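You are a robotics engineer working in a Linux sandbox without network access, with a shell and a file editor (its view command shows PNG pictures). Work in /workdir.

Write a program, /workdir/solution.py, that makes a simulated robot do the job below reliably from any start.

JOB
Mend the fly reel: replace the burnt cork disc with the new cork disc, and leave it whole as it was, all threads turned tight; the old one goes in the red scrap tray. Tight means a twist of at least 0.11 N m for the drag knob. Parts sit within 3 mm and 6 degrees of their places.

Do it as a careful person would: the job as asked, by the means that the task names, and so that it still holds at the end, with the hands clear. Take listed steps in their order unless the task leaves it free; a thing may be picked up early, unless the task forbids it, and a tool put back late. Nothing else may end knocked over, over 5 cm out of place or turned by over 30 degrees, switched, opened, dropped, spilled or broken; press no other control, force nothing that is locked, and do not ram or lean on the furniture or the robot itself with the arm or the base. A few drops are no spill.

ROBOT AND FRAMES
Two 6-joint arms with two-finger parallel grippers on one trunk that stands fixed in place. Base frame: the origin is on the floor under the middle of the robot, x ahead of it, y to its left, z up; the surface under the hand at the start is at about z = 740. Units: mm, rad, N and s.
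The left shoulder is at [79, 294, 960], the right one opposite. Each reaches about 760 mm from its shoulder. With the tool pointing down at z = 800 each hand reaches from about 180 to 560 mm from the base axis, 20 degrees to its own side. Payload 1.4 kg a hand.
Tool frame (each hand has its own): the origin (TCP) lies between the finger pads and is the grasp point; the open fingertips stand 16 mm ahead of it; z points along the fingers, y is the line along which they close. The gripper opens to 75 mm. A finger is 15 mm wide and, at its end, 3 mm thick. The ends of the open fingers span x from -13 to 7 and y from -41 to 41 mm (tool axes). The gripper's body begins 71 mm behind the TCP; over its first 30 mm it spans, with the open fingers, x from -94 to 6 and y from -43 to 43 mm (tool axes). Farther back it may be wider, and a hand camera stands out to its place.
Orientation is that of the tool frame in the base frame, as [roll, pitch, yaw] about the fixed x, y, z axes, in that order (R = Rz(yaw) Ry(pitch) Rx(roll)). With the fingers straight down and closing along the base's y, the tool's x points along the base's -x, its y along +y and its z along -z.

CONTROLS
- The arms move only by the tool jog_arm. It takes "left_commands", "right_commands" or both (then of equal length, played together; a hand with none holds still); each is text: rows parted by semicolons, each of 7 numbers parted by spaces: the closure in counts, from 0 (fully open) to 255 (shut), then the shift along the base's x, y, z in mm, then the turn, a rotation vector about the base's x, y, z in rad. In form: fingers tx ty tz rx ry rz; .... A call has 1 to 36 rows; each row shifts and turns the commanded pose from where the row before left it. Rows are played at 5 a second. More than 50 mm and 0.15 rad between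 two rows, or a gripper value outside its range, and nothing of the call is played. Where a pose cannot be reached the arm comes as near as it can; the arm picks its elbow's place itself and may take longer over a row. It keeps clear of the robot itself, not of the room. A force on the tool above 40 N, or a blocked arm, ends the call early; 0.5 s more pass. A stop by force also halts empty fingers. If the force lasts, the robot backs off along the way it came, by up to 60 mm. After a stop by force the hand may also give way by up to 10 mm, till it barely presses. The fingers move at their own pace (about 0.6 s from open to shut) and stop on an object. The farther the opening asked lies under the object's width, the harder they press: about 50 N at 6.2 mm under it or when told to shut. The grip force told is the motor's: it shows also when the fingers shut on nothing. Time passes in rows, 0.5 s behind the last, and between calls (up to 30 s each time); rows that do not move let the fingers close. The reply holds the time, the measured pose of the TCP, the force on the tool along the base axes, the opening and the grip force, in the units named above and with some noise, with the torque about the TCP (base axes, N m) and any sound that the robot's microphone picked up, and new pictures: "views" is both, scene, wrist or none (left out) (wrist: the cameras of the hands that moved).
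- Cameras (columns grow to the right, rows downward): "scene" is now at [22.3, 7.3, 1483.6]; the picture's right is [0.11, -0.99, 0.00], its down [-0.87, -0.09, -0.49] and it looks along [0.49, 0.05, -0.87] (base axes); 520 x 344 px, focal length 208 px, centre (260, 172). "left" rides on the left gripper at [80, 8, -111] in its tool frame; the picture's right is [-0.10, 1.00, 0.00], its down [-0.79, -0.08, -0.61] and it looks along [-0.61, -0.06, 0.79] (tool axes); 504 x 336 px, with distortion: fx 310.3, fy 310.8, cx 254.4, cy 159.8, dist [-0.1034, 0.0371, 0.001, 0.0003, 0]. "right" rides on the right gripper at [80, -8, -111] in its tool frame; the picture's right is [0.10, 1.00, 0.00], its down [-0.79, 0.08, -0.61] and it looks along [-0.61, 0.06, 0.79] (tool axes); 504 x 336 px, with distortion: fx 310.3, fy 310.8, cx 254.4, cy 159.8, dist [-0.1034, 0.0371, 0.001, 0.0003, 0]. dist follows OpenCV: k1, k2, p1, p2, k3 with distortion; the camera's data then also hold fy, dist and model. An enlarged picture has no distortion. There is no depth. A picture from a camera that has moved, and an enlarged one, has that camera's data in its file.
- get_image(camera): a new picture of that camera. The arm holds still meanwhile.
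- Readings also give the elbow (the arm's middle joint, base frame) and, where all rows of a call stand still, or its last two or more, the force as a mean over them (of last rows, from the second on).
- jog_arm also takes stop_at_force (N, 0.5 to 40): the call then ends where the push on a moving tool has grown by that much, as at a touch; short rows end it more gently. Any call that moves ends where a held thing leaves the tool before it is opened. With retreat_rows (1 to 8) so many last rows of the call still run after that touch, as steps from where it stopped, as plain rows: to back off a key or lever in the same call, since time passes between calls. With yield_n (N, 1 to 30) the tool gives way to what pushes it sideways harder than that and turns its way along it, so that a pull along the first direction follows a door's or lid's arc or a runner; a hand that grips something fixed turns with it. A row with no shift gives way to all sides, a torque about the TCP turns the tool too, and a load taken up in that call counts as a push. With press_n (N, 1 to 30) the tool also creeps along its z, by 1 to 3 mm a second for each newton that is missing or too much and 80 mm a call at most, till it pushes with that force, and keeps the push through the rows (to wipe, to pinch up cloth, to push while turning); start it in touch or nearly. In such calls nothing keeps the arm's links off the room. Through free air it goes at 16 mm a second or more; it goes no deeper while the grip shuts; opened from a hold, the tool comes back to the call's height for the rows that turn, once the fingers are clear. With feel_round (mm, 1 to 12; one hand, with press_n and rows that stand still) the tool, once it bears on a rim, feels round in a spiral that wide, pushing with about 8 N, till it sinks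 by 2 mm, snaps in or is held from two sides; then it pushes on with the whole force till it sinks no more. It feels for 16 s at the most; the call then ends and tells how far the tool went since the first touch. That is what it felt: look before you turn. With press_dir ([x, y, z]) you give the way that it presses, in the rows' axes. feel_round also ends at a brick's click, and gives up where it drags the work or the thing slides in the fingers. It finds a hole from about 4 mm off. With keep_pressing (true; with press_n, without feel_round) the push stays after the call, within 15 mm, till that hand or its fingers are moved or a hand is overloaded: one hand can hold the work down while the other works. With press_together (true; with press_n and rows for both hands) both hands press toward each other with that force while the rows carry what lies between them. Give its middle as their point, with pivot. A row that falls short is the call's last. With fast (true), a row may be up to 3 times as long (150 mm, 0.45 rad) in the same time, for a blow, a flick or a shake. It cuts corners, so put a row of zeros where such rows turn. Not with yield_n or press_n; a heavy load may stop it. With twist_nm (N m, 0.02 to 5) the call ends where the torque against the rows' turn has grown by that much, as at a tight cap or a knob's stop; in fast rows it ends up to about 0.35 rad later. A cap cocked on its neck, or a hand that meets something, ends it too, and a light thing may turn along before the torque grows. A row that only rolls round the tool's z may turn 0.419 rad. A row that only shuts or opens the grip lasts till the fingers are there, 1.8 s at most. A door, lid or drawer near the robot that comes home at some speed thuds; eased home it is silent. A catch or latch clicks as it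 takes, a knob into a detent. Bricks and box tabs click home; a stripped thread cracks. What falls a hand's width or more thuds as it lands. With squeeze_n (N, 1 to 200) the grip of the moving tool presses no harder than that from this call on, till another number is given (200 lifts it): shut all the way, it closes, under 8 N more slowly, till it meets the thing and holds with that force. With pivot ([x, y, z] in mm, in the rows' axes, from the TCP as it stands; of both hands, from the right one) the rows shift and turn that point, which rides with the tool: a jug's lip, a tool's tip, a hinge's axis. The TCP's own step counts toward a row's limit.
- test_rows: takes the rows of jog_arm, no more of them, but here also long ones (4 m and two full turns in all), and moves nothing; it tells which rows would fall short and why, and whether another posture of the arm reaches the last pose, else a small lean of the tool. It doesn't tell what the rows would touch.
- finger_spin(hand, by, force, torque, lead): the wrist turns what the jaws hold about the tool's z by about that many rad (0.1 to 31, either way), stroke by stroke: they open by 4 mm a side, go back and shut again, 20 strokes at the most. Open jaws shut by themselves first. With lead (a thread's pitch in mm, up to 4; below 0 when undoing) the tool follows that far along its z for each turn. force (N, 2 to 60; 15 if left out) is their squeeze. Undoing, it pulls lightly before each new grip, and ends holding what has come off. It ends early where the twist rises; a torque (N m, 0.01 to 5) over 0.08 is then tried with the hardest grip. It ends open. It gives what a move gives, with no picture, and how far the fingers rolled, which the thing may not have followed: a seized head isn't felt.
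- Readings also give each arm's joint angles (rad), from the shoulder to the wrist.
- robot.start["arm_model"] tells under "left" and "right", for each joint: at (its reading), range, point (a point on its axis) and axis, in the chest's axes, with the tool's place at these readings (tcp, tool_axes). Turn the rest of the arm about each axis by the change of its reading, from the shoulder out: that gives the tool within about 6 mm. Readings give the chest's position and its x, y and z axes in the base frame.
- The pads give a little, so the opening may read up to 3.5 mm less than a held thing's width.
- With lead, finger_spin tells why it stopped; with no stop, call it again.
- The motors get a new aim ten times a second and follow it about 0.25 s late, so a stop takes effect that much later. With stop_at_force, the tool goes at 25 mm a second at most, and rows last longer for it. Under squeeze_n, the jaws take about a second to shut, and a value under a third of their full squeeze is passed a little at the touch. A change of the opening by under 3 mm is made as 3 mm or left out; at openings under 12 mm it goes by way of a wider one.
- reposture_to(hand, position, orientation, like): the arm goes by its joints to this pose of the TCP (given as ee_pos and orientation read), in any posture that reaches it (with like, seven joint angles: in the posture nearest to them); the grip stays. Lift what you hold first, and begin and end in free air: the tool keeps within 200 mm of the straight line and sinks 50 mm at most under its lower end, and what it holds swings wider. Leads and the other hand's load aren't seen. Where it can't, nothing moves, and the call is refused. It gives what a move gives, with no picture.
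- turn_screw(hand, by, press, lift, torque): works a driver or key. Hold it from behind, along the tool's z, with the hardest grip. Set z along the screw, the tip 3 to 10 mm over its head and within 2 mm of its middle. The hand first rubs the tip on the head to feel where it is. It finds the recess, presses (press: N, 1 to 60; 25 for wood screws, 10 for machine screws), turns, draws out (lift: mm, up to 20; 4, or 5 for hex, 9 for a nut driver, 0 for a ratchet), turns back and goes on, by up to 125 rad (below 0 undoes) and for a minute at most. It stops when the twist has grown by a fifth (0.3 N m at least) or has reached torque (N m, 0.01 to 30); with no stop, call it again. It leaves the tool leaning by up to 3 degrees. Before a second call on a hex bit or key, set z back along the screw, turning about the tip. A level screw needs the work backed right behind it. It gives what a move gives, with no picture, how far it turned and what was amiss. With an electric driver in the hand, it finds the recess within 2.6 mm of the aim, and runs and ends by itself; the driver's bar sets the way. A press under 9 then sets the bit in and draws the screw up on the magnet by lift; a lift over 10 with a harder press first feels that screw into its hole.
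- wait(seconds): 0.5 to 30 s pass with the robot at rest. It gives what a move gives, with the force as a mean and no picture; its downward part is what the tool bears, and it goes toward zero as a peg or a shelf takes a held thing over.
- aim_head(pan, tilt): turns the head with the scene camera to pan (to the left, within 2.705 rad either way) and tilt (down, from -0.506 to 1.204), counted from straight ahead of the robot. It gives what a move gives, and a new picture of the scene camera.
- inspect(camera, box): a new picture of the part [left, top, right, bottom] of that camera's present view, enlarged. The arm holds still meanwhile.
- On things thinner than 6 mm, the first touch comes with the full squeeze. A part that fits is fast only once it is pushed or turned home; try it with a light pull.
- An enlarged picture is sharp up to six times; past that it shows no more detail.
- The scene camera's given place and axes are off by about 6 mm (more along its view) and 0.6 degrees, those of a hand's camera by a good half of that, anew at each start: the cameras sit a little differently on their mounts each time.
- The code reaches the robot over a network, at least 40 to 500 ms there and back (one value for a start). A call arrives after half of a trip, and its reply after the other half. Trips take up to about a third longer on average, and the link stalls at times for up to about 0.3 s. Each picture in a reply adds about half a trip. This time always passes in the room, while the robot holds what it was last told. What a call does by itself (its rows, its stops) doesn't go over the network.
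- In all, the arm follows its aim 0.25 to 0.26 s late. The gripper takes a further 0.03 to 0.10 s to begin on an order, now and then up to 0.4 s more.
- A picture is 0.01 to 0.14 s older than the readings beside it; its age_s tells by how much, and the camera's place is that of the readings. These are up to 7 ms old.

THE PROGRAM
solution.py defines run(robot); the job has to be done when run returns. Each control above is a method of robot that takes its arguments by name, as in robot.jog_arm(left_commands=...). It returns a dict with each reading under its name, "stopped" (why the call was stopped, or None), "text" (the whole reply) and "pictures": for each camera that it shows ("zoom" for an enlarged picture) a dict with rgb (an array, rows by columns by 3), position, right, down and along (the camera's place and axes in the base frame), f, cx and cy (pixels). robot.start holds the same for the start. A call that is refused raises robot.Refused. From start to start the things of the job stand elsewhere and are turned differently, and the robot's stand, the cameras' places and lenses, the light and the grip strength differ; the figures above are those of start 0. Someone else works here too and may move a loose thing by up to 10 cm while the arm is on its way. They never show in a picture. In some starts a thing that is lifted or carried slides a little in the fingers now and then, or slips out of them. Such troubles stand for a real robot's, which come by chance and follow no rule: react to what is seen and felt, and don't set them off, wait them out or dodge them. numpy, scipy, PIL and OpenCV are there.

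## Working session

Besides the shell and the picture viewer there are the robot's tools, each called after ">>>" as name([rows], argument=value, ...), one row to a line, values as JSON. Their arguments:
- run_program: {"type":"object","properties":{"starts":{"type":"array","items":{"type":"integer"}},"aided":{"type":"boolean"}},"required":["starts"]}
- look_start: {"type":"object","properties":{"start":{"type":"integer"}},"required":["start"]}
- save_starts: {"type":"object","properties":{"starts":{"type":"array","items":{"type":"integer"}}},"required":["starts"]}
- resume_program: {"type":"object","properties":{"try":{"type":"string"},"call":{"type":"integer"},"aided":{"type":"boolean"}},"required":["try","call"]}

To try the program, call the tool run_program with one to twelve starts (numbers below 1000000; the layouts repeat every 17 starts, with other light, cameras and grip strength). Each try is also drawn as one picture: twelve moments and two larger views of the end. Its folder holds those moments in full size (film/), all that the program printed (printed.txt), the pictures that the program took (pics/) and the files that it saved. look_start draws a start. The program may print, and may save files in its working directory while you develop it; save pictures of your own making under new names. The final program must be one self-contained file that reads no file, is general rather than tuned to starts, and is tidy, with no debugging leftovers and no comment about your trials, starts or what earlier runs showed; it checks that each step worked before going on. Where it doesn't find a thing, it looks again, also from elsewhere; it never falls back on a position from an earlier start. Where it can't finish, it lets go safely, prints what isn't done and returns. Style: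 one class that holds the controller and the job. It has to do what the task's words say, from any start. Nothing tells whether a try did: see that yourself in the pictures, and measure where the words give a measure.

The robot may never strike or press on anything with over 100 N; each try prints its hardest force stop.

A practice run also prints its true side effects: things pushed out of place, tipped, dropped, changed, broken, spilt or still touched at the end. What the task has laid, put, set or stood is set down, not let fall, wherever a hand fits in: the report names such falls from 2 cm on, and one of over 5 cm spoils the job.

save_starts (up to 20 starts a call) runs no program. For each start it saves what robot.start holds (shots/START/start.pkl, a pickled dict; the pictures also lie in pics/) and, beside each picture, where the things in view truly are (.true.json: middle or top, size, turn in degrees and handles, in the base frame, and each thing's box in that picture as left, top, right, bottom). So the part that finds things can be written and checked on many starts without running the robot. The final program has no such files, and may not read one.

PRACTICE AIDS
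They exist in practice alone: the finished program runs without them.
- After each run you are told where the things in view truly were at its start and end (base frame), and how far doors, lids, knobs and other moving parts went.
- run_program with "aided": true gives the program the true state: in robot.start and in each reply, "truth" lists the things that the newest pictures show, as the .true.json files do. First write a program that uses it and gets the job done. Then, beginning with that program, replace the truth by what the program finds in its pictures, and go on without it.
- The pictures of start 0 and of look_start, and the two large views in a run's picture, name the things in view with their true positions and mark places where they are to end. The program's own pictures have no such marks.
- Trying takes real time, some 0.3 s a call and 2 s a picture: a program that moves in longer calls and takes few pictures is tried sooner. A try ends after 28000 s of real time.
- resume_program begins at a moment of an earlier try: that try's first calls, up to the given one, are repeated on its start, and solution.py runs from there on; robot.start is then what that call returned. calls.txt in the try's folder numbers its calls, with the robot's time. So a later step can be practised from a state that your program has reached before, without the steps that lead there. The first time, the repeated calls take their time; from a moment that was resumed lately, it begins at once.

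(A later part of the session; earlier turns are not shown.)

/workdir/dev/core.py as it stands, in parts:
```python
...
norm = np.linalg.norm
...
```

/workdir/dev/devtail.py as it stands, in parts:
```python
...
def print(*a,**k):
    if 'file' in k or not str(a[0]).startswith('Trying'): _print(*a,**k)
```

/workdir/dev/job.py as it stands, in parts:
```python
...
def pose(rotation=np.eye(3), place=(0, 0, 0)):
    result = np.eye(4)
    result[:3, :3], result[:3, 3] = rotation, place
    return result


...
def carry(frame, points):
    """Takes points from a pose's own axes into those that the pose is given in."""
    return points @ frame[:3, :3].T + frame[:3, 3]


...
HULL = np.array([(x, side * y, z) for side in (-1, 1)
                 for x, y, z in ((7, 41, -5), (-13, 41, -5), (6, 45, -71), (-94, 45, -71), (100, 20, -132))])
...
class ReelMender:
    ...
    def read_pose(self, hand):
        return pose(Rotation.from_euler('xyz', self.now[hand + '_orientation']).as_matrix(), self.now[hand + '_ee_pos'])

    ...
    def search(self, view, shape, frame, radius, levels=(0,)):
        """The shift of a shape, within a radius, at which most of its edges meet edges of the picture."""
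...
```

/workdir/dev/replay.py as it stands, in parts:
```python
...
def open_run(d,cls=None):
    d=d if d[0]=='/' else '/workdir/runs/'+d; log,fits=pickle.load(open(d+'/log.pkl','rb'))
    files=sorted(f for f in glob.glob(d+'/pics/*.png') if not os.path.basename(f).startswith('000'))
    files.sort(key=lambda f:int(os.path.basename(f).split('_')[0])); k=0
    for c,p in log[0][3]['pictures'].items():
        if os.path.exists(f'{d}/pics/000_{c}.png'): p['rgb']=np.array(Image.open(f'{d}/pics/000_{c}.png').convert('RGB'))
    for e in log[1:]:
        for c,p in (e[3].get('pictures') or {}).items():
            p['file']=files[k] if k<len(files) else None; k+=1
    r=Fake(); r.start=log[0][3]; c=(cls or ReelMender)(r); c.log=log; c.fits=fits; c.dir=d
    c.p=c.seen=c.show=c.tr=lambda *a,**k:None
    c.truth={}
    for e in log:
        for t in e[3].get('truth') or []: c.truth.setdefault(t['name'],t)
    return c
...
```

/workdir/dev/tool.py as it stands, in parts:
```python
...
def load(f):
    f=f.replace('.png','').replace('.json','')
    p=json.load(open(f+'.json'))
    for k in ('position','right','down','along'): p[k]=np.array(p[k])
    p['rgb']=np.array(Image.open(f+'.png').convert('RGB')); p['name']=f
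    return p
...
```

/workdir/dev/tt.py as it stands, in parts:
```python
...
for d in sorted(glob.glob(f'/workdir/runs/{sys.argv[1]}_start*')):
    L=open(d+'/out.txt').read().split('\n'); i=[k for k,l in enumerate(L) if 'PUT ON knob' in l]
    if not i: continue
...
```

View /tmp/a.png

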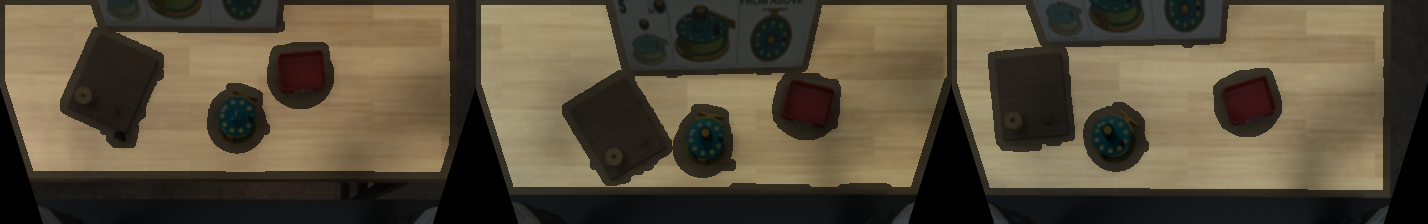

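```bash
cd /workdir/dev && export PYTHONPATH=.:$PYTHONPATH; awk '$1>=222 && $1<=230' ../runs/037_start137/out.txt | cut -c1-330 | head -12; python3 - <<'EOF'
from replay import *
c=open_run('037_start137')
for n in (220,222,224,225,227,228,240,270,271):
    e=c.log[n]
    if e[1]=='jog_arm': print(n,e[3]['left_joint angles'],e[3]['left_ee_pos'],len(e[2]['left_commands'].split(';')),e[2]['left_commands'][:150]); 
print([l for l in c.log[228][3]['text'].split('\n') if not l.startswith(('left','right'))])
EOF
grep -h TEXT ../runs/03[0-7]_start*/out.txt | sed -E 's/^[0-9]+ +//; s/[0-9.-]+/N/g' | cut -c1-200 | sort | uniq -c | sort -rn | head
```

```text
226    TUMBLED 30 0.63 [254.57 256.88 747.  ] [179. -90.]
226    truth [('drag knob', [261.0, 253.0, 749.0], -155.0, 180)]
226    fallen grip [-179.    -11.46   40.11    0.  ]
220 [0.487, 0.03, 0.0, 2.077, 1.059, 1.534, 0.977] [251.4, 150.7, 912.5] 2 1 0.00000 0.00000 0.00000 0.00000 0.00000 0.00000;1 0.00000 0.00000 0.00000 0.00000 0.00000 0.00000
225 [0.157, -0.133, 0.0, 2.534, 0.757, 1.536, -0.267] [206.9, 282.6, 841.2] 16 1 0.15657 -1.05543 0.01290 0.00036 0.00055 0.01261;1 0.46186 -3.11556 0.03616 0.00107 0.00162 0.03718;1 0.74392 -5.02500 0.05306 0.00177 0.00259 0.059
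227 [0.164, -0.138, 0.0, 2.536, 0.754, 1.539, -0.265] [207.5, 282.0, 841.5] 2 118 0.00000 0.00000 0.00000 0.00000 0.00000 0.00000;118 0.00000 0.00000 0.00000 0.00000 0.00000 0.00000
228 [0.164, -0.138, 0.0, 2.536, 0.754, 1.539, -0.265] [207.5, 282.0, 841.5] 14 118 0.93860 -0.46570 -0.09886 -0.00097 0.00379 0.01457;118 2.74867 -1.36385 -0.29110 -0.00266 0.01119 0.04274;118 4.37459 -2.17994 -0.44822 -0.00365 0
240 [0.162, -0.136, 0.0, 2.536, 0.754, 1.541, -0.265] [207.5, 282.3, 841.5] 32 118 0.15205 -0.07508 -0.22262 -0.00016 0.00061 0.00234;118 0.45412 -0.22438 -0.66532 -0.00047 0.00182 0.00701;118 0.75019 -0.37111 -1.10039 -0.00076 0
270 [0.187, -0.136, 0.0, 2.532, 0.757, 1.543, -0.264] [207.3, 279.1, 842.1] 14 118 0.55988 -0.25148 -0.61798 -0.00082 0.00379 0.01493;118 1.63914 -0.73666 -1.81219 -0.00223 0.01116 0.04381;118 2.60908 -1.17888 -2.87459 -0.00306 0
271 [0.024, 0.48, 0.0, 2.3, 0.565, 1.429, 0.436] [256.6, 253.3, 762.9] 32 118 0.15031 -0.06676 -0.22426 -0.00015 0.00060 0.00240;118 0.44893 -0.19949 -0.67021 -0.00045 0.00181 0.00717;118 0.74164 -0.32990 -1.10851 -0.00072 0
['time_s: 514.2', 'chest position: [0.1, 0.1, 959.9]', 'chest axes: [[1.0, 0.0, 0.0], [0.0, 1.0, 0.0], [0.0, 0.0, 1.0]]', 'head pan, tilt: [0.0, 1.101]']
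      1 TEXT ['heard: thud, thud']
```

```bash
cd /workdir/dev && export PYTHONPATH=.:$PYTHONPATH; cat > /tmp/k5.py <<'EOF'
import glob,re,pickle,numpy as np
from job import *
rows=[]
for d in sorted(glob.glob('/workdir/runs/02[4-7]_start*')+glob.glob('/workdir/runs/029_start*')+glob.glob('/workdir/runs/03[0-47]_start*')):
    try: log,_=pickle.load(open(d+'/log.pkl','rb'))
    except Exception: continue
    prev=log[0][3]
    for e in log[1:]:
        o=e[3]
        if e[1]=='jog_arm':
            h='left' if 'left_commands' in e[2] else 'right'
            R=np.array([[float(x) for x in r.split()[1:4]] for r in e[2][h+'_commands'].split(';')]).sum(0)
            short=norm(np.array(o[h+'_ee_pos'])-prev[h+'_ee_pos']-R)
            T=pose(Rotation.from_euler('xyz',o[h+'_orientation']).as_matrix(),o[h+'_ee_pos'])
            dist=norm(carry(T,HULL)[:,:2]-[60,300 if h=='left' else -300],axis=1).min()
            if norm(R)>45 and not o['stopped']: rows.append((dist,short,d[-12:],e[0],T[2,3],o[h+'_joint angles'][3]))
        if 'left_ee_pos' in o: prev=o
import collections
for lo,hi in ((0,50),(50,60),(60,70),(70,80),(80,90),(90,110),(110,150),(150,600)):
    s=[r for r in rows if lo<=r[0]<hi]; bad=[r for r in s if r[1]>15]
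    print(lo,hi,len(s),len(bad),[(r[2],r[3],round(r[1]),round(r[4]),r[5]) for r in bad[:3]])
for run in ('026','033','034'):
    for d in sorted(glob.glob(f'/workdir/runs/{run}_start*')):
        t=open(d+'/out.txt').read()
        if 'DONE' not in t: continue
        t=t[t.rindex('PUT ON knob'):]; out=[]
        for l in t.split('\n'):
            a=re.search(r"'reel frame', \[[^\]]*\], (-?[\d.]+)",l); b=re.search(r"'reel spool', \[[^\]]*\], (-?[\d.]+)",l)
            if a and b: out.append(round(float(b.group(1))-float(a.group(1))))
        print(run,d.split('start')[1],' '.join(map(str,out[:1]+out[1:-7:4]+out[-7:])))
EOF
python3 /tmp/k5.py | cut -c1-200
```

```text
0 50 2 1 [('037_start137', 249, 79, 910, 2.356)]
50 60 32 32 [('/025_start85', 335, 44, 891, 2.361), ('/025_start85', 383, 44, 891, 2.363), ('/025_start85', 433, 44, 892, 2.365)]
60 70 16 15 [('/024_start79', 320, 38, 831, 2.485), ('/024_start79', 322, 109, 832, 2.489), ('/024_start79', 324, 141, 832, 2.489)]
70 80 9 0 []
80 90 10 2 [('/025_start85', 233, 86, 847, 2.409), ('/025_start85', 283, 94, 841, 2.407)]
90 110 92 0 []
110 150 199 3 [('/024_start71', 411, 190, 878, 2.112), ('/024_start71', 413, 191, 878, 2.105), ('/024_start71', 414, 172, 878, 2.105)]
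150 600 7197 2630 [('/024_start70', 287, 41, 870, 1.752), ('/024_start71', 731, 46, 808, 1.408), ('/024_start71', 732, 46, 809, 1.407)]
026 100 0 0 1 1 1 0 0 0 0 0 1
026 101 0 0 0 0 0 -1 0 0 0 -1 -1
026 102 0 0 0 1 1 1 0 1 0 0 1
026 103 0 0 1 0 0 0 0 -1 -1 -1 -1
026 104 0 0 0 0 0 0 0 -1 0 0 0
026 93 -1 0 0 -1 -1 -1 0 -1 0 -1 -1
026 94 -1 -1 -1 -1 -2 -1 -2 -2 -2 -2 -2
026 95 -1 0 0 0 0 0 -1 -1 0 -1 -1
026 96 0 0 -1 0 -1 -1 -1 -1 -1 -1 -1
026 97 0 0 0 1 1 0 0 0 0 0 0
026 98 0 0 0 0 1 1 0 0 0 0 0
026 99 0 0 0 0 0 0 -1 -1 -1 -1 -1
033 115 1 1 1 0 0 0 0 0 0 0 0
033 117 0 0 0 0 0 1 0 0 0 0 0 0
033 132 0 0 1 0 1 0 1 0 0 0 0 0
033 134 0 0 -1 -1 -1 -2 0 0 -1 0 -1 -1
034 109 0 0 0 0 0 4 5 5 5 4 4 5 4 4
034 116 0 0 0 0 1 2 3 2 3 2 3
034 126 0 0 0 1 1 1 0 0 1 1 1
034 133 0 1 2 2 2 2 1 2 2 2 1
034 143 0 0 0 1 0 0 0 0 1 0 0 1 0
034 150 -1 0 0 1 1 1 1 1 1 0 0
```

```bash
cd /workdir && wc -l dev/job.py dev/job_v9.py solution.py && ls dev && cat dev/build.sh && sed -n 1,330p dev/job.py
```

```text
  1509 dev/job.py
  1381 dev/job_v9.py
  1569 solution.py
  4459 total
ba.py
base.py
build.sh
cal.py
cal2.py
core.py
devkit.py
devtail.py
e1.py
e10.py
e11.py
e12.py
e13.py
e14.py
e15.py
e16.py
e17.py
e18.py
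e19.py
e2.py
e3.py
e4.py
e5.py
e6.py
e7.py
e8.py
e9.py
ed.py
f2.py
f3.py
f4.py
fing.py
fing2.py
fit0.py
fit1.py
fp.py
fp2.py
fric.py
job.py
job_v0.py
job_v1.py
job_v2.py
job_v3.py
job_v4.py
job_v5.py
job_v6.py
job_v7.py
job_v8.py
job_v9.py
kk.sh
q.py
replay.py
s1.py
s2.py
s3.py
s4.py
sum.sh
t1.py
t2.py
t3.py
tool.py
tt.py
v.py
#!/bin/bash
# build.sh [experiment]  -> dev solution;  build.sh final -> clean solution
cd /workdir/dev
if [ "$1" = final ]; then grep -v '#DEV' job.py > ../solution.py; else cat job.py devtail.py $1 > ../solution.py; fi
python3 -m py_compile ../solution.py && rm -rf ../__pycache__
"""Mends the fly reel: takes it apart, swaps the cork disc and puts it together again.

Lengths are in mm. A pose is a 4 x 4 matrix in the base frame; that of a thing lies at the middle of its underside.
A shape lists the edges that a thing shows, as rings (x, y, radius, z), lines and flanks (radius, low, high), and the
upright cylinders (x, y, radius, low, high) that hide edges.
"""
import cv2
import numpy as np
from numpy.linalg import inv, norm
from scipy.spatial.transform import Rotation


def turn(vector):
    """The rotation matrix of a rotation vector."""
    return cv2.Rodrigues(np.asarray(vector, float))[0]


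def turn_of(matrix):
    """The rotation vector of a rotation matrix."""
    return Rotation.from_matrix(matrix).as_rotvec()


def pose(rotation=np.eye(3), place=(0, 0, 0)):
    result = np.eye(4)
    result[:3, :3], result[:3, 3] = rotation, place
    return result


def upright(place, yaw=0.0):
    return pose(turn([0, 0, yaw]), place)


def shifted(frame, by):
    return pose(frame[:3, :3], frame[:3, 3] + by)


def carry(frame, points):
    """Takes points from a pose's own axes into those that the pose is given in."""
    return points @ frame[:3, :3].T + frame[:3, 3]


def squared(columns):
    """The rotation matrix nearest to these columns."""
    u, _, v = np.linalg.svd(columns)
    return u @ v


def yaw_of(frame):
    return np.arctan2(frame[1, 0] - frame[0, 1], frame[0, 0] + frame[1, 1])


def wrap(angle):
    return (angle + np.pi) % (2 * np.pi) - np.pi


def arc(radius, z, degrees):
    return [(radius * np.cos(angle), radius * np.sin(angle), z) for angle in np.radians(degrees)]


UP = np.array([0.0, 0.0, 1.0])
TABLE = 740.0
TRIES = 8
TROUBLES = (RuntimeError, ValueError, cv2.error)

# The robot: the joints' stiffness (N m per rad), the outline of a finger and the corners of the hand (tool axes),
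# the deck that the arms stand on, how far from a shoulder and how high a hand works, the wrist's longest stroke,
# and how far the fingers can lean back and forward with their ends at the table.
STIFFNESS = np.array([80.0, 80, 80, 10, 10, 10])
FINGER = np.array([[-6.4, 0, 14.7], [4.7, 0, 15.9], [6.2, 2.6, 16.0], [6.4, 7.5, -11.8], [6.7, 15.85, -32.4]])
FINGER_BACK = np.array([[7.0, 36, -65], [-60, 0, -62], [-15, 0, 0]])
HULL = np.array([(x, side * y, z) for side in (-1, 1)
                 for x, y, z in ((7, 41, -5), (-13, 41, -5), (6, 45, -71), (-94, 45, -71), (100, 20, -132))])
DECK_FRONT, DECK_TOP = 150.0, 885.0
REACH, HIGHEST = 515.0, 118.0
STROKE = 3.4
LEANS = (-0.5, 0.85)

# Looking: the share of an outline that has to meet edges, the heights and head angles tried, and a map of the table.
SURE, LIKELY = 0.55, 0.4
LEVELS = np.arange(-4.0, 22, 5)
HEAD_POSES = ((0.0, 1.1), (0.35, 0.95), (-0.35, 0.95))
CELL = 2.5
GRID = np.stack(np.meshgrid(np.arange(120, 680, CELL), np.arange(-595, 595, CELL), TABLE, indexing='ij'), -1)[:, :, 0]

# The things: the spindle's height, the length of its thread (1 mm a turn), the knob's least twist (N m) and the shapes.
SPINDLE = 58.0
THREAD = 6.0
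TIGHT = 0.11
TRAY_FLOOR = 4.0
HANDLE = np.array([35.1, 0, 44.3])
FRAME = dict(
    rings=[(0, 0, 52, 3), (0, 0, 2, SPINDLE)], flanks=[(3.9, 13, 46), (3, 49, 56)],
    lines=[arc(radius, 34, degrees) for radius in (48, 52) for degrees in (range(50, 131, 10), range(260, 281, 10))]
    + [arc(48, 3, [degrees]) + arc(48, 34, [degrees]) for degrees in (50, 130, 260, 280)],
    solids=[(0, 0, 4, 0, 47), (0, 0, 3, 0, 57)])
CORK = dict(rings=[(0, 0, 20.9, 7.6), (0, 0, 21, 0.4), (0, 0, 5.95, 8)], solids=[(0, 0, 21, 0.3, 7.7)])
PLATE = dict(rings=[(0, 0, 19.7, 2.8), (0, 0, 10.1, 11.4), (0, 0, 5, 11.4)],
             solids=[(0, 0, 19.5, 0, 2.8), (0, 0, 10, 0, 11.4)])
SPOOL = dict(
    rings=[(0, 0, 46, 27), (0, 0, 17, 38.3), (-35.6, 0, 4.6, 30.2), (35.1, 0, 5, 44.3)]
    + [(x, y, 5.5, z) for x, y, z in arc(35, 27, range(18, 360, 36))],
    under=[(0, 0, 46, 0)],
    solids=[(0, 0, 46, 24, 27), (0, 0, 46, 0, 2.6), (0, 0, 42, 0, 27), (0, 0, 17, 27, 38.3), (35.1, 0, 5, 27, 44.3),
            (-35.6, 0, 4.6, 27, 30.2)])
KNOB = dict(rings=[(0, 0, 9.14, 18), (0, 0, 12.9, 18)], solids=[(0, 0, 13, 6, 18), (0, 0, 10, 0, 6)])

# The tilts (degrees) at which the knob rests on a table, with the height of its middle, and those at which it may lean.
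KNOB_RESTS = {1: 10.0, 56: 13.9, 90: 13.7, 179: 8.0}
KNOB_LEANS = (20, 38, 73, 110, 135)

# seat: height of the underside on the reel; grip: height of the TCP over the underside; width: at the grip.
PARTS = {
    'burnt cork': dict(shape=CORK, seat=12.0, grip=17.2, width=42, squeeze=16),
    'new cork': dict(shape=CORK, seat=12.0, grip=17.2, width=42, squeeze=16),
    'plate': dict(shape=PLATE, seat=20.0, grip=20.0, width=20, squeeze=30),
    'spool': dict(shape=SPOOL, seat=8.4, grip=44.5, width=34, squeeze=40),
    'knob': dict(shape=KNOB, seat=47.7, grip=20.5, width=27.5, squeeze=30),
}
RADIUS = {'burnt cork': 21, 'new cork': 21, 'plate': 20, 'spool': 46, 'knob': 14, 'reel': 56, 'tray': 66}

# What can stand in the way of the fingers, as upright posts (x, y, top, radius).
POSTS = {name: [(x, y, high, radius) for x, y, radius, _, high in part['shape']['solids']]
         for name, part in PARTS.items()}
POSTS['reel'] = ([(0, 0, 12, 14), (0, 0, SPINDLE, 4)] + [(x, 60, 30, 3) for x in range(-35, 36, 10)]
                 + [(*top, 3) for top in arc(50, 34, [*range(50, 131, 10), 260, 270, 280])])
POSTS['tray'] = [(x, y, 22, 1) for x in range(-55, 56, 10) for y in range(-45, 46, 10) if abs(x) == 55 or abs(y) == 45]


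class ReelMender:
    """The controller and the job. One hand works at a time; a trouble is raised, and its step is taken up again."""

    def __init__(self, robot):
        self.robot = robot
        self.now = robot.start
        self.hands = ('left', 'right')
        chest = pose(squared(np.array(self.now['chest axes']).T), self.now['chest position'])
        self.arm, self.given_mount = {}, {}
        for hand in self.hands:
            model = robot.start['arm_model'][hand]
            real = [i for i, axis in enumerate(model['axis']) if any(axis)]
            axes = np.array(model['axis'])[real] @ chest[:3, :3].T
            self.arm[hand] = dict(
                real=real, at=np.array(model['at'])[real], range=np.array(model['range'])[real],
                points=carry(chest, np.array(model['point'])[real]), axes=axes / norm(axes, axis=1)[:, None],
                tool=chest @ pose(squared(np.array(model['tool_axes']).T), model['tcp']))
            self.given_mount[hand] = inv(self.read_pose(hand)) @ self.given_camera(self.now['pictures'][hand])
        self.mount = dict(self.given_mount)
        self.offsets = {hand: np.zeros(6) for hand in self.hands}
        self.shift = {hand: np.zeros(3) for hand in self.hands}
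        self.closure = {hand: 0 for hand in self.hands}
        self.head = self.given_camera(self.now['pictures']['scene'])
        self.hand = None
        self.lean = 0.0  # how far the fingers lean outward for the work in hand
        self.held, self.hold = None, None  # the part in the fingers, and its pose in the tool's frame
        self.missing = None  # a part that has slipped away
        self.snags = []  # posts where the fingers did not get through
        self.stack = ['burnt cork', 'plate', 'spool', 'knob']  # the parts on the spindle, from the bottom
        self.rise = 0.0  # how far the topmost of them stands over its seat
        self.places = {}  # the last known poses of the things
        self.frame_yaw = None
        self.home = None  # the reel's pose before the knob is turned
        self.room = None  # the free room round each place of the grid

    def call(self, name, **arguments):
        try:
            reply = getattr(self.robot, name)(**arguments)
        except self.robot.Refused as refusal:
            raise RuntimeError(f'{name} was refused: {refusal}') from None
        if 'left_ee_pos' in reply:
            self.now = reply
        return reply

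    # ---- kinematics

    def chain(self, angles):
        """The tool's pose and the joints' axes and points at these joint angles."""
        arm = self.arm[self.hand]
        frame, axes, points = np.eye(4), [], []
        for axis, point, angle in zip(arm['axes'], arm['points'], angles - arm['at']):
            axes.append(frame[:3, :3] @ axis)
            points.append(carry(frame, point))
            rotation = turn(axis * angle)
            frame = frame @ pose(rotation, point - rotation @ point)
        return frame @ arm['tool'], np.array(axes), np.array(points)

    def solve(self, tool, angles):
        """The joint angles near these that give a tool pose, or None."""
        for _ in range(40):
            frame, axes, points = self.chain(angles)
            miss = np.r_[tool[:3, 3] - frame[:3, 3], 200 * turn_of(tool[:3, :3] @ frame[:3, :3].T)]
            if norm(miss) < 0.01:
                return angles
            jacobian = np.c_[np.cross(axes, frame[:3, 3] - points), 200 * axes]
            step = np.linalg.solve(jacobian @ jacobian.T + 4 * np.eye(6), jacobian @ miss)
            angles = angles + step * min(1, 0.4 / abs(step).max())
        return None

    def read_pose(self, hand):
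        return pose(Rotation.from_euler('xyz', self.now[hand + '_orientation']).as_matrix(), self.now[hand + '_ee_pos'])

    def read_angles(self, tool=None):
        """The motor angles, refined by the reading of the tool's pose, which has more digits."""
        rough = np.array(self.now[self.hand + '_joint angles'])[self.arm[self.hand]['real']]
        fine = self.solve(self.read_pose(self.hand) if tool is None else tool, rough)
        return rough if fine is None else fine

    def true_chain(self, angles):
        """As chain, for motor angles, with the arm's calibrated errors."""
        tool, axes, points = self.chain(angles + self.offsets[self.hand])
        return shifted(tool, self.shift[self.hand]), axes, points + self.shift[self.hand]

    def true_solve(self, tool, angles):
        found = self.solve(shifted(tool, -self.shift[self.hand]), angles + self.offsets[self.hand])
        return None if found is None else found - self.offsets[self.hand]

    def tool(self):
        """The true pose of the tool in use."""
        return self.true_chain(self.read_angles())[0]

    def gap(self):
        return self.now[self.hand + '_finger_gap']

    def spans(self, name):
        """Tells if the fingers stand as far apart as they do on this part."""
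        return abs(self.gap() + 1 - PARTS[name]['width']) < 4

    def push(self):
        return self.now[self.hand + '_ft_force'][2]

    def shoulder(self, hand):
        return self.arm[hand]['points'][0][:2]

    def bearing(self, place):
        """The direction in which a place lies from the shoulder."""
        x, y = place[:2] - self.shoulder(self.hand)
        return np.arctan2(y, x)

    def away(self, hand, place):
        return norm(place[..., :2] - self.shoulder(hand), axis=-1)

    def reaches(self, place, roll, lean, heights, margin):
        """Tells if the arm gets over a place at these heights, with the hand turned so far from the bearing."""
        tools = [self.downward(np.r_[place[:2], TABLE + z], self.bearing(place) + roll, lean) for z in heights]
        return all(self.posture(tool, margin) is not None for tool in tools)

    def lean_for(self, *places):
        """How far the fingers have to lean outward to work at all of these places with the elbow well bent."""
        far = max(places, key=lambda place: self.away(self.hand, place))
        for lean in np.arange(0, 0.4, 0.02):
            if self.away(self.hand, far) < 400 or self.reaches(far, 0, lean, [HIGHEST], 0.75):
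                return lean
        return 0.4

    def posture(self, tool, margin=0.3):
        """Motor angles for a true pose that keep a margin to the joints' ends and to the robot's deck, or None."""
        arm = self.arm[self.hand]
        out = self.bearing(tool[:3, 3])
        swing = wrap(out - self.bearing(arm['tool'][:3, 3])) * arm['axes'][0][2]
        roll = wrap(self.heading(tool) - out) * np.sign(arm['axes'][5][2])
        angles = self.true_solve(tool, np.array([arm['at'][0] + swing, 0.6, 1.4, 1.0, 1.57, roll]))
        if angles is None:
            return None
        x, _, z = carry(self.chain(angles)[0], HULL).T
        low, high = arm['range'].T
        clear = np.all((x > DECK_FRONT + 30 * margin) | (z > DECK_TOP))
        bent = angles[2] > margin and np.all(abs(2 * angles - low - high) < high - low - margin / 5)
        return angles if clear and bent else None

    @staticmethod
    def downward(place, heading, lean=0.0):
        """A tool pose with the fingers down, the camera looking along the heading and the fingers leaning that way."""
        return pose(turn(UP * heading) @ turn([0, -lean, 0]) @ np.diag([-1.0, 1, -1]), place)

    def pinching(self, point, heading, lean):
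        """As downward, with the ends of the fingers on both sides of a point."""
        return self.downward(point, heading, lean) @ upright((0, 0, -12))

    @staticmethod
    def heading(tool):
        return np.arctan2(-tool[0, 1], tool[1, 1])

    # ---- moving

    def play(self, rows, **options):
        """Plays rows with the hand in use; a stop or the loss of the held part is a trouble."""
        lines = [f'{self.closure[self.hand]} ' + ' '.join(f'{v:.5f}' for v in row) for row in rows]
        for first in range(0, len(lines), 36):
            text = ';'.join(lines[first:first + 36])
            stopped = self.call('jog_arm', **{self.hand + '_commands': text}, **options)['stopped']
            if self.held and (not self.spans(self.held) or 'left the tool' in str(stopped)):
                frame = self.tool() @ self.hold
                self.missing, self.held = self.held, None
                self.places[self.missing] = upright(np.r_[frame[:2, 3], TABLE], yaw_of(frame))
                raise RuntimeError(f'the {self.missing} has slipped out of the fingers')
            if stopped:
                raise RuntimeError(stopped)

    @staticmethod
    def steps(poses):
        """The rows that lead through these poses."""
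        rows = []
        for before, after in zip(poses[:-1], poses[1:]):
            row = np.r_[after[:3, 3] - before[:3, 3], turn_of(after[:3, :3] @ before[:3, :3].T)]
            parts = int(np.ceil(max(norm(row[:3]) / 45, norm(row[3:]) / 0.145, 1e-6)))
            rows += [row / parts] * parts
        return rows

    def move(self, tool, step=30.0):
        """Takes the tool smoothly and straight to a true pose, and lets the arm swing out."""
        first, last = self.read_angles(), self.posture(tool)
        if last is None:
            raise RuntimeError(f'the {self.hand} hand does not reach {tool[:3, 3].round()}')
        here = self.tool()
        way, swing = tool[:3, 3] - here[:3, 3], turn_of(tool[:3, :3] @ here[:3, :3].T)
        count = 2 + int(1.4 * max(norm(way) / step, norm(swing) / 0.12, abs(last - first)[5] / 0.13))
        poses = [self.chain(first)[0]]
        for share in np.sin(np.arange(1, count + 1) / count * np.pi / 2) ** 2:
            angles = first + (last - first) * share
            straight = self.true_solve(pose(self.true_chain(angles)[0][:3, :3], here[:3, 3] + way * share), angles)
            poses.append(self.chain(angles if straight is None else straight)[0])
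        self.play(self.steps(poses + poses[-1:] * (2 if last[2] > 1.1 else 5)))

    def settle(self, tool, within=0.9):
        """Goes to a pose in free air and trims away what friction leaves over."""
        self.travel(tool)
        for share in (0.9, 0.7, 0.6, 0.6):
            here = self.tool()
            miss = tool[:3, 3] - here[:3, 3]
            if miss[2] < -2 and self.push() > 8:
                self.relax()
```

```bash
cd /workdir && sed -n 330,700p dev/job.py
```

```text
                self.relax()
                raise RuntimeError('something is in the way of the fingers')
            if norm(miss * [1, 1, 0.6]) < within and norm(turn_of(tool[:3, :3] @ here[:3, :3].T)) < 0.012 * within:
                break
            self.move(shifted(tool, (share - 1) * miss), 10)

    def cruise(self):
        """The height of the TCP at which the fingers and their load are clear of all things."""
        return SPINDLE + 12 + (self.hold[2, 3] if self.held else 24)

    def lift(self, height, step=15.0):
        """Takes the tool straight up until it is at least this high over the table; it leans out if it has to."""
        start = self.tool()
        place, across = np.r_[start[:2, 3], TABLE + height], turn(UP * self.bearing(start[:3, 3]))[:, 1]
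        goals = [pose(turn(-across * lean) @ start[:3, :3], place) for lean in (0, 0.1, 0.2, 0.3)]
        for _ in range(4):
            if self.tool()[2, 3] > TABLE + height - 4:
                break
            self.move(next((goal for goal in goals if self.posture(goal) is not None), goals[0]), step)

    def travel(self, tool):
        """Goes to a pose by way of a height that is clear of all things."""
        if norm((tool - self.tool())[:2, 3]) > 12:
            self.lift(self.cruise())
            if tool[2, 3] < TABLE + self.cruise() - 4:
                self.move(shifted(tool, UP * (TABLE + self.cruise() - tool[2, 3])), 20 if self.held else 30)
        self.move(tool, 30 if tool[2, 3] > TABLE + 88 and not self.held else 15)

    def loaded(self, angles, push):
        """The pose to command so that the tool, blocked at these motor angles, pushes down with this force."""
        tool, axes, points = self.chain(angles)
        torques = np.cross(axes, tool[:3, 3] - points)[:, 2] * push / 1000
        return self.chain(angles - torques / STIFFNESS)[0]

    def relax(self):
        """Takes back the push of a blocked tool."""
        angles, push = self.read_angles(), self.push()
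        self.play(self.steps([self.loaded(angles, push * share) for share in (1, 0.5, 0, 0)]))

    def twist(self, angle, push, shift, pace):
        """Turns and shifts the tool while it pushes down; gives the torque that it then meets, and eases off to 1 N."""
        angles, tool = self.read_angles(), self.tool()
        poses = [self.loaded(angles, push * share) for share in (0, 0.5, 1, 1)]
        count = int(np.ceil(abs(angle) / pace))
        for share in np.arange(1, count + 1) / count:
            angles = self.true_solve(pose(turn(UP * angle * share) @ tool[:3, :3], tool[:3, 3] + shift * share), angles)
            if angles is None:
                raise RuntimeError(f'the {self.hand} hand does not reach the end of its turn')
            poses.append(self.loaded(angles, push))
        self.play(self.steps(poses + poses[-1:] * 3))
        torque = self.now[self.hand + '_torque'][2]
        self.show('turned')  #DEV
        self.play(self.steps([self.loaded(angles, 1 + (push - 1) * share) for share in (1, 0.7, 0.4, 0.2, 0.07, 0)]))
        return torque

    def fingers(self, gap, **options):
        self.closure[self.hand] = int(np.clip(round(255 * (1 - gap / 75.2)), 0, 255))
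        self.play([np.zeros(6)] * 2, **options)

    def park(self):
        """Takes the hand out of the way of the other one and of the head's camera."""
        self.lift(self.cruise())
        x, y = self.shoulder(self.hand)
        self.move(self.downward([x + 190, y + 200 * np.sign(y), TABLE + 260], 0.8 * np.sign(y)), 40)

    def use(self, hand):
        """Changes to a hand; the other one gets out of its way."""
        if self.hand not in (None, hand):
            self.park()
        self.hand = hand

    # ---- pictures

    @staticmethod
    def given_camera(picture):
        return pose(squared(np.c_[picture['right'], picture['down'], picture['along']]), picture['position'])

    @staticmethod
    def project(view, points):
        local = carry(inv(view['camera']), np.atleast_2d(points))
        return view['centre'] + view['f'] * local[..., :2] / local[..., 2:]

    def view(self, picture, on_hand):
        """A picture with its slopes, its calibrated camera and the mask of what the fingers leave free."""
        smooth = cv2.GaussianBlur(np.sqrt(picture['rgb'].astype(np.float32) * 255), (0, 0), 0.8)
        view = dict(rgb=picture['rgb'], f=picture['f'], centre=np.array([picture['cx'], picture['cy']]),
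                    camera=self.given_camera(picture), free=np.ones(smooth.shape[:2], np.uint8),
                    slopes=(cv2.Sobel(smooth, -1, 1, 0) / 8, cv2.Sobel(smooth, -1, 0, 1) / 8))
        if on_hand:
            view['angles'] = self.read_angles(view['camera'] @ inv(self.given_mount[self.hand]))
            view['tool'] = self.true_chain(view['angles'])[0]
            view['camera'] = view['tool'] @ self.mount[self.hand]
            for side in (-1, 1):
                corners = (np.r_[FINGER, FINGER_BACK] + [0, self.gap() / 2, 0]) * [1, side, 1]
                view = self.masked(view, carry(view['tool'], corners))
        return view

    def masked(self, view, corners):
        mask = np.zeros_like(view['free'])
        cv2.fillPoly(mask, [self.project(view, corners).round().astype(np.int32)], 1)
        return dict(view, free=view['free'] & (1 - cv2.dilate(mask, np.ones((7, 7), np.uint8))))

    def without(self, view, name, frame):
        """The view without what a part at this pose covers."""
        for x, y, radius, low, high in PARTS[name]['shape']['solids']:
            rims = np.vstack([arc(radius + 1, z, range(0, 360, 15)) for z in (low, high)])
            points = carry(frame, rims + [x, y, 0])
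            if carry(inv(view['camera']), points)[:, 2].min() > 20:
                hull = cv2.convexHull(self.project(view, points).astype(np.float32), returnPoints=False)
                view = self.masked(view, points[hull.ravel()])
        return view

    def past_held(self, view):
        return self.without(view, self.held, view['tool'] @ self.hold) if self.held else view

    def others(self, name):
        """The other parts that lie at known places."""
        return [other for other in PARTS if other not in (name, self.held) and other in (*self.stack, *self.places)]

    def past_others(self, view, name):
        """The view without the other parts, which could be mistaken for this one."""
        for other in self.others(name):
            view = self.without(view, other, self.lying(other))
        return view

    def enlarge(self, place, radius, scene=False):
        """An enlarged picture that shows a ball of this radius round a place."""
        camera = 'scene' if scene else self.hand
        whole = self.robot.start['pictures'][camera]
        local = carry(inv(self.head if scene else self.tool() @ self.mount[camera]), place)
        size = np.array(whole['rgb'].shape[1::-1], float)
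        half = size / 2 * np.clip(2 * whole['f'] * max(radius, 42) / local[2] / size[1], 1 / 6, 1)
        slope = local[:2] / local[2]
        slope = slope * (1 + whole.get('dist', [0])[0] * min(slope @ slope, 1))
        middle = np.clip([whole['cx'], whole['cy']] + whole['f'] * slope, half, size - half)
        box = [int(v) for v in np.r_[middle - half, middle + half].round()]
        return self.view(self.call('inspect', camera=camera, box=box)['pictures']['zoom'], not scene)

    # ---- fitting shapes

    @staticmethod
    def hidden(points, eye, solids):
        """Tells which points lie behind a solid, as seen from the eye."""
        result, sight = np.zeros(len(points), bool), eye - points
        for x, y, radius, low, high in solids:
            offset = points[:, :2] - [x, y]
            a, b = (sight[:, :2] ** 2).sum(1) + 1e-9, (offset * sight[:, :2]).sum(1)
            square = b * b - a * ((offset ** 2).sum(1) - (radius - 0.25) ** 2)
            root = np.sqrt(np.maximum(square, 0))
            levels = (np.array([[low + 0.25], [high - 0.25]]) - points[:, 2]) / sight[:, 2]
            enter = np.maximum(np.maximum((-b - root) / a, levels.min(0)), 0)
            result |= (square > 0) & (np.minimum((root - b) / a, levels.max(0)) > enter)
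        return result

    def outline(self, view, shape, frame):
        """Points on the visible edges of a shape, with their pixels and the edges' normals in the picture."""
        eye = carry(inv(frame), view['camera'][:3, 3])
        density = view['f'] / norm(eye) / 5
        points, tangents = [], []
        for x, y, radius, z in shape.get('rings', ()):
            count = int(np.clip(2 * np.pi * radius * density, 10, 200))
            angle = np.arange(count) * 2 * np.pi / count
            points.append([x, y, z] + radius * np.c_[np.cos(angle), np.sin(angle), 0 * angle])
            tangents.append(np.c_[-np.sin(angle), np.cos(angle), 0 * angle])
        lines = [np.array(line, float) for line in shape.get('lines', ())]
        for radius, low, high in shape.get('flanks', ()):
            for side in (-1, 1):
                angle = np.arctan2(eye[1], eye[0]) + side * np.arccos(min(1, radius / norm(eye[:2])))
                lines.append(np.array([[radius * np.cos(angle), radius * np.sin(angle), z] for z in (low, high)]))
        for line in lines:
            for a, b in zip(line[:-1], line[1:]):
                count = int(max(2, norm(b - a) * density))
                points.append(a + np.outer((np.arange(count) + 0.5) / count, b - a))
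                tangents.append(np.tile((b - a) / norm(b - a), (count, 1)))
        points, tangents = np.vstack(points), np.vstack(tangents)
        seen = ~self.hidden(points, eye, shape.get('solids', ()))
        world = carry(frame, points[seen])
        pixels = self.project(view, world)
        along = self.project(view, carry(frame, points[seen] + 0.1 * tangents[seen])) - pixels
        return world, pixels, along[:, ::-1] * [-1, 1] / norm(along, axis=1)[:, None]

    @staticmethod
    def edge_layers(view):
        """How much of an edge there is near each pixel, for twelve directions."""
        if 'layers' not in view:
            gx, gy = view['slopes']
            layers = []
            for angle in np.arange(12) * np.pi / 12:
                c, s = np.float32(np.cos(angle)), np.float32(np.sin(angle))
                layer = np.clip((norm(gx * c + gy * s, axis=2) - 2 * norm(gy * c - gx * s, axis=2)) / 6, 0, 1)
                layer = cv2.GaussianBlur(cv2.dilate(layer, np.ones((3, 3))), (0, 0), 1.5)
                layers.append(np.pad(layer * view['free'], 1))
            view['layers'] = np.array(layers)
        return view['layers']

    def votes(self, view, shape, frame, shifts):
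        """How well a shape meets the edges of a picture at each of these shifts."""
        layers = self.edge_layers(view)
        world, _, normals = self.outline(view, shape, frame)
        every = len(world) // 120 + 1
        bins = np.round(np.arctan2(normals[::every, 1], normals[::every, 0]) * 12 / np.pi).astype(int) % 12
        pixels = self.project(view, world[::every] + shifts[:, None])
        pixels = np.clip(pixels + 1, 0, np.array(layers.shape[:0:-1]) - 1).astype(int)
        return layers[bins, pixels[..., 1], pixels[..., 0]].mean(1)

    def search(self, view, shape, frame, radius, levels=(0,)):
        """The shift of a shape, within a radius, at which most of its edges meet edges of the picture."""
        step = 2.5 * norm(frame[:3, 3] - view['camera'][:3, 3]) / view['f']
        tiles = int(np.ceil(radius / 35))
        half = radius / tiles
        axis = np.linspace(-half, half, 2 * int(half / step) + 3)
        shifts = np.stack(np.meshgrid(axis, axis, levels), -1).reshape(-1, 3)
        best, result = -1, frame
        for i, j in np.ndindex(tiles, tiles):
            middle = shifted(frame, np.array([2 * i + 1 - tiles, 2 * j + 1 - tiles, 0]) * half)
            votes = self.votes(view, shape, middle, shifts)
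            if votes.max() > best:
                best, result = votes.max(), shifted(middle, shifts[votes.argmax()])
        return result, best

    def nearest_edges(self, view, shape, frame, reach):
        """Matches a shape's outline to the edges within reach of it.

        Gives, for the points in view, how far off their edges are, which have one and how a change of the pose moves
        them; and, for all points, which are in view.
        """
        height, width = view['free'].shape
        world, pixels, normals = self.outline(view, shape, frame)
        keep = np.all((pixels > 3) & (pixels < [width - 4, height - 4]), axis=1)
        keep[keep] = view['free'][pixels[keep, 1].astype(int), pixels[keep, 0].astype(int)] > 0
        if not keep.any():
            return np.zeros(0), np.zeros(0, bool), np.zeros((0, 6)), keep
        world, pixels, normals = world[keep], pixels[keep], normals[keep]
        steps = np.arange(-reach, reach + 0.01, 0.25)
        spots = (pixels[:, None] + steps[:, None] * normals[:, None] - 0.5).astype(np.float32)
        gx, gy = (cv2.remap(slope, spots[..., 0], spots[..., 1], cv2.INTER_CUBIC, borderMode=cv2.BORDER_REPLICATE)
                  for slope in view['slopes'])
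        nx, ny = normals.T[:, :, None, None]
        across, along = norm(gx * nx + gy * ny, axis=2), norm(gx * ny - gy * nx, axis=2)
        peak = (across >= np.roll(across, 1, 1)) & (across > np.roll(across, -1, 1))
        peak &= across > np.maximum(2 * along, 2.5)
        peak[:, [0, -1]] = False
        merit = peak * np.minimum(across, 15) * np.exp(-0.5 * (steps / (0.6 * reach)) ** 2)
        local = carry(inv(view['camera']), world)
        pull = np.c_[normals, -(normals * local[:, :2]).sum(1) / local[:, 2]] * view['f'] / local[:, 2:]
        pull = pull @ view['camera'][:3, :3].T
        return steps[merit.argmax(1)], merit.max(1) > 0, np.c_[pull, np.cross(world - frame[:3, 3], pull)], keep

    def refine(self, views, shape, frame, spread, reaches=(6, 5, 4, 3, 2, 2), visible=0.2):
        """Fits a shape's pose to the edges near it; gives it with the share of the outline that is met."""
        moved, prior = np.zeros(6), np.diag(1 / np.array(spread) ** 2)
        for reach in reaches:
            edges = [self.nearest_edges(view, shape, frame, reach) for view in views]
            miss, found, jacobian, in_view = map(np.concatenate, zip(*edges))
            if in_view.mean() < visible:
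                return frame, 0.0
            step = np.zeros(6)
            for _ in range(6):
                weighted = jacobian.T * found / (1 + ((miss - jacobian @ step) * 4 / reach) ** 2)
                step = np.linalg.solve(weighted @ jacobian + prior, weighted @ miss - prior @ moved)
            moved += step
            frame = pose(turn(step[3:]) @ frame[:3, :3], frame[:3, 3] + step[:3])
        return frame, float(np.mean(found & (abs(miss - jacobian @ step) < 1.2)))

    def handle_side(self, view, shape, frame, seat):
        """Of the ten turns at which the spool's holes look alike, the one that has the black handle in its place."""
        patch = HANDLE + [(x, y, seat) for x in (-2.5, 0, 2.5) for y in (-2.5, 0, 2.5)]
        corner = np.array(view['free'].shape[::-1]) - 1
        turns, shades = [frame @ upright((0, 0, 0), angle) for angle in np.arange(10) * np.pi / 5], []
        for turned in turns:
            u, v = np.clip(self.project(view, carry(turned, patch)), 0, corner).astype(int).T
            red, green, _ = np.median(view['rgb'][v, u], axis=0)
            seen = view['free'][v, u] & ~self.hidden(patch, carry(inv(turned), view['camera'][:3, 3]), shape['solids'])
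            shades.append(green + 2 * abs(green - red) if seen.mean() > 0.7 else np.inf)
        return turns[np.argmin(shades)] if 1.5 * min(shades) + 10 < shades[0] < np.inf else frame

    def wall_side(self, view, shape, frame):
        """Of the turns near the present one, that at which the frame's wall and pillar show best."""
        wall = dict(lines=shape['lines'], solids=shape['solids'])
        turns = [frame @ upright((0, 0, 0), angle) for angle in np.radians(range(-40, 41, 2))]
        return max(turns, key=lambda turned: self.votes(view, wall, turned, np.zeros((1, 3)))[0])

    def seat(self, name):
        """The height of a part on the spindle; the topmost one may stand over its place."""
        return PARTS[name]['seat'] + (self.rise if name == self.stack[-1] else 0)

    def shape(self, name):
        """The shape of a thing; that of the reel holds what is on its spindle."""
        if name != 'reel':
            return PARTS[name]['shape']
        shown = dict(rings=FRAME['rings'][:1], solids=[]) if 'spool' in self.stack else FRAME
        whole = {kind: list(items) for kind, items in shown.items()}
        for part in self.stack:
            shape, seat = PARTS[part]['shape'], self.seat(part)
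            whole['solids'] += [(x, y, r, low + seat, high + seat) for x, y, r, low, high in shape['solids']]
            if part == 'spool' or 'spool' not in self.stack:
                whole['rings'] += [(x, y, r, z + seat) for x, y, r, z in shape['rings']]
        return whole

    def shows_spool(self, name):
        return name == 'spool' or name == 'reel' and 'spool' in self.stack

    def turns(self, name):
        """The turns that have to be tried for a thing that may stand any way round."""
        if self.shows_spool(name):
            return np.radians(range(-15, 16, 6))
        return np.radians(range(0, 360, 9) if name == 'reel' else [0])

    def fit(self, view, name, frame, doubt, levels=(-2, 0, 2), tilt=0.002, turned=False, visible=0.2):
        """Searches for a thing round a pose and refines the best places; gives its pose and the fit's quality."""
        if name == 'tray':
            return self.red_tray(view)
        shape = self.shape(name)
        if turned:
            trials = [self.search(view, shape, frame @ upright((0, 0, 0), angle), doubt) for angle in self.turns(name)]
            frame, doubt = max(trials, key=lambda trial: trial[1])[0], min(doubt, 12)
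        spread = (5, 5, 3, tilt, tilt, 0.1)
        fits = [self.refine([view], shape, self.search(view, shape, frame, doubt, [level])[0], spread, visible=visible)
                for level in levels]
        found, quality = max(fits, key=lambda fit: fit[1])
        if self.shows_spool(name):
            found = self.handle_side(view, shape, found, self.seat('spool') if name == 'reel' else 0)
            found, quality = self.refine([view], shape, found, spread, (3, 2, 2), visible)
        elif name == 'reel' and doubt > 20:
            other, merit = self.refine([view], shape, self.wall_side(view, shape, found), spread, (3, 2, 2), visible)
            if merit > quality + 0.02:
                found, quality = other, merit
        return found, quality

    def fit_leaning(self, views, name, place):
        """The pose of a part that leans on something near a place, and the fit's quality, from several views."""
        shape = self.shape(name)
        shape = dict(shape, rings=[ring for ring in shape['rings'] if ring[:2] == (0, 0)] + shape.get('under', []))
        trials = []
        for tilt in np.radians([1, 15, 30, 45]):
            for way in np.arange(0, 2 * np.pi, 0.35 / np.sin(tilt)):
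                frame = pose(turn(turn(UP * way) @ [tilt, 0, 0]), place) @ upright((0, 0, 12 - PARTS[name]['grip']))
                finds = [self.search(views[0], shape, shifted(frame, UP * level), 105) for level in (12, 32, 52)]
                frame = max(finds, key=lambda find: find[1])[0]
                sight = (frame - views[0]['camera'])[:3, 3]
                shifts = np.outer(np.arange(-24, 25, 2), sight / sight[2])
                votes = sum(self.votes(view, shape, frame, shifts) for view in views)
                trials.append((shifted(frame, shifts[votes.argmax()]), votes.max()))
        trials.sort(key=lambda trial: -trial[1])
        fits = [self.refine(views, shape, frame, (5, 5, 5, 0.2, 0.2, 0.2), visible=0.5) for frame, _ in trials[:10]]
        return max(fits, key=lambda fit: fit[1])

    @staticmethod
    def blackness(view):
        """How surely each pixel shows something black rather than a shadow, which keeps its hue."""
        red, green, blue = cv2.GaussianBlur(view['rgb'].astype(np.float32), (0, 0), 1).transpose(2, 0, 1)
        tint = (np.maximum(green - red, 0) + np.maximum(red - blue, 0)) / (green + 15)
        black = np.clip(np.minimum(2.2 - 6 * tint, 3 - 3.3 * green / np.median(green)), 0, 1)
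        return np.where(view['free'], black, 0.4).astype(np.float32)

    def knob_stencil(self, view, frame):
        """Weights round the knob's middle: above zero on its black body, below zero on its cap and just outside."""
        middle = carry(frame, UP * 10)
        scale = view['f'] / carry(inv(view['camera']), middle)[2]
        half, band = int(24 * scale), 2 * int(2.5 * scale) + 1

        def disc(radius, *levels):
            points = carry(frame, np.vstack([arc(radius, z, range(0, 360, 15)) for z in levels]))
            pixels = (self.project(view, points) - self.project(view, middle) + half).round().astype(np.int32)
            return cv2.fillConvexPoly(np.zeros((2 * half + 1,) * 2, np.float32), cv2.convexHull(pixels), 1)

        body = np.max([disc(radius, low, high) for _, _, radius, low, high in KNOB['solids']], axis=0)
        near = cv2.dilate(body, cv2.getStructuringElement(cv2.MORPH_ELLIPSE, (band, band)))
        if carry(inv(frame), view['camera'][:3, 3])[2] > 18:
            body *= 1 - disc(*KNOB['rings'][0][2:])
        return body / body.sum() - (near - body) / (near - body).sum()
```

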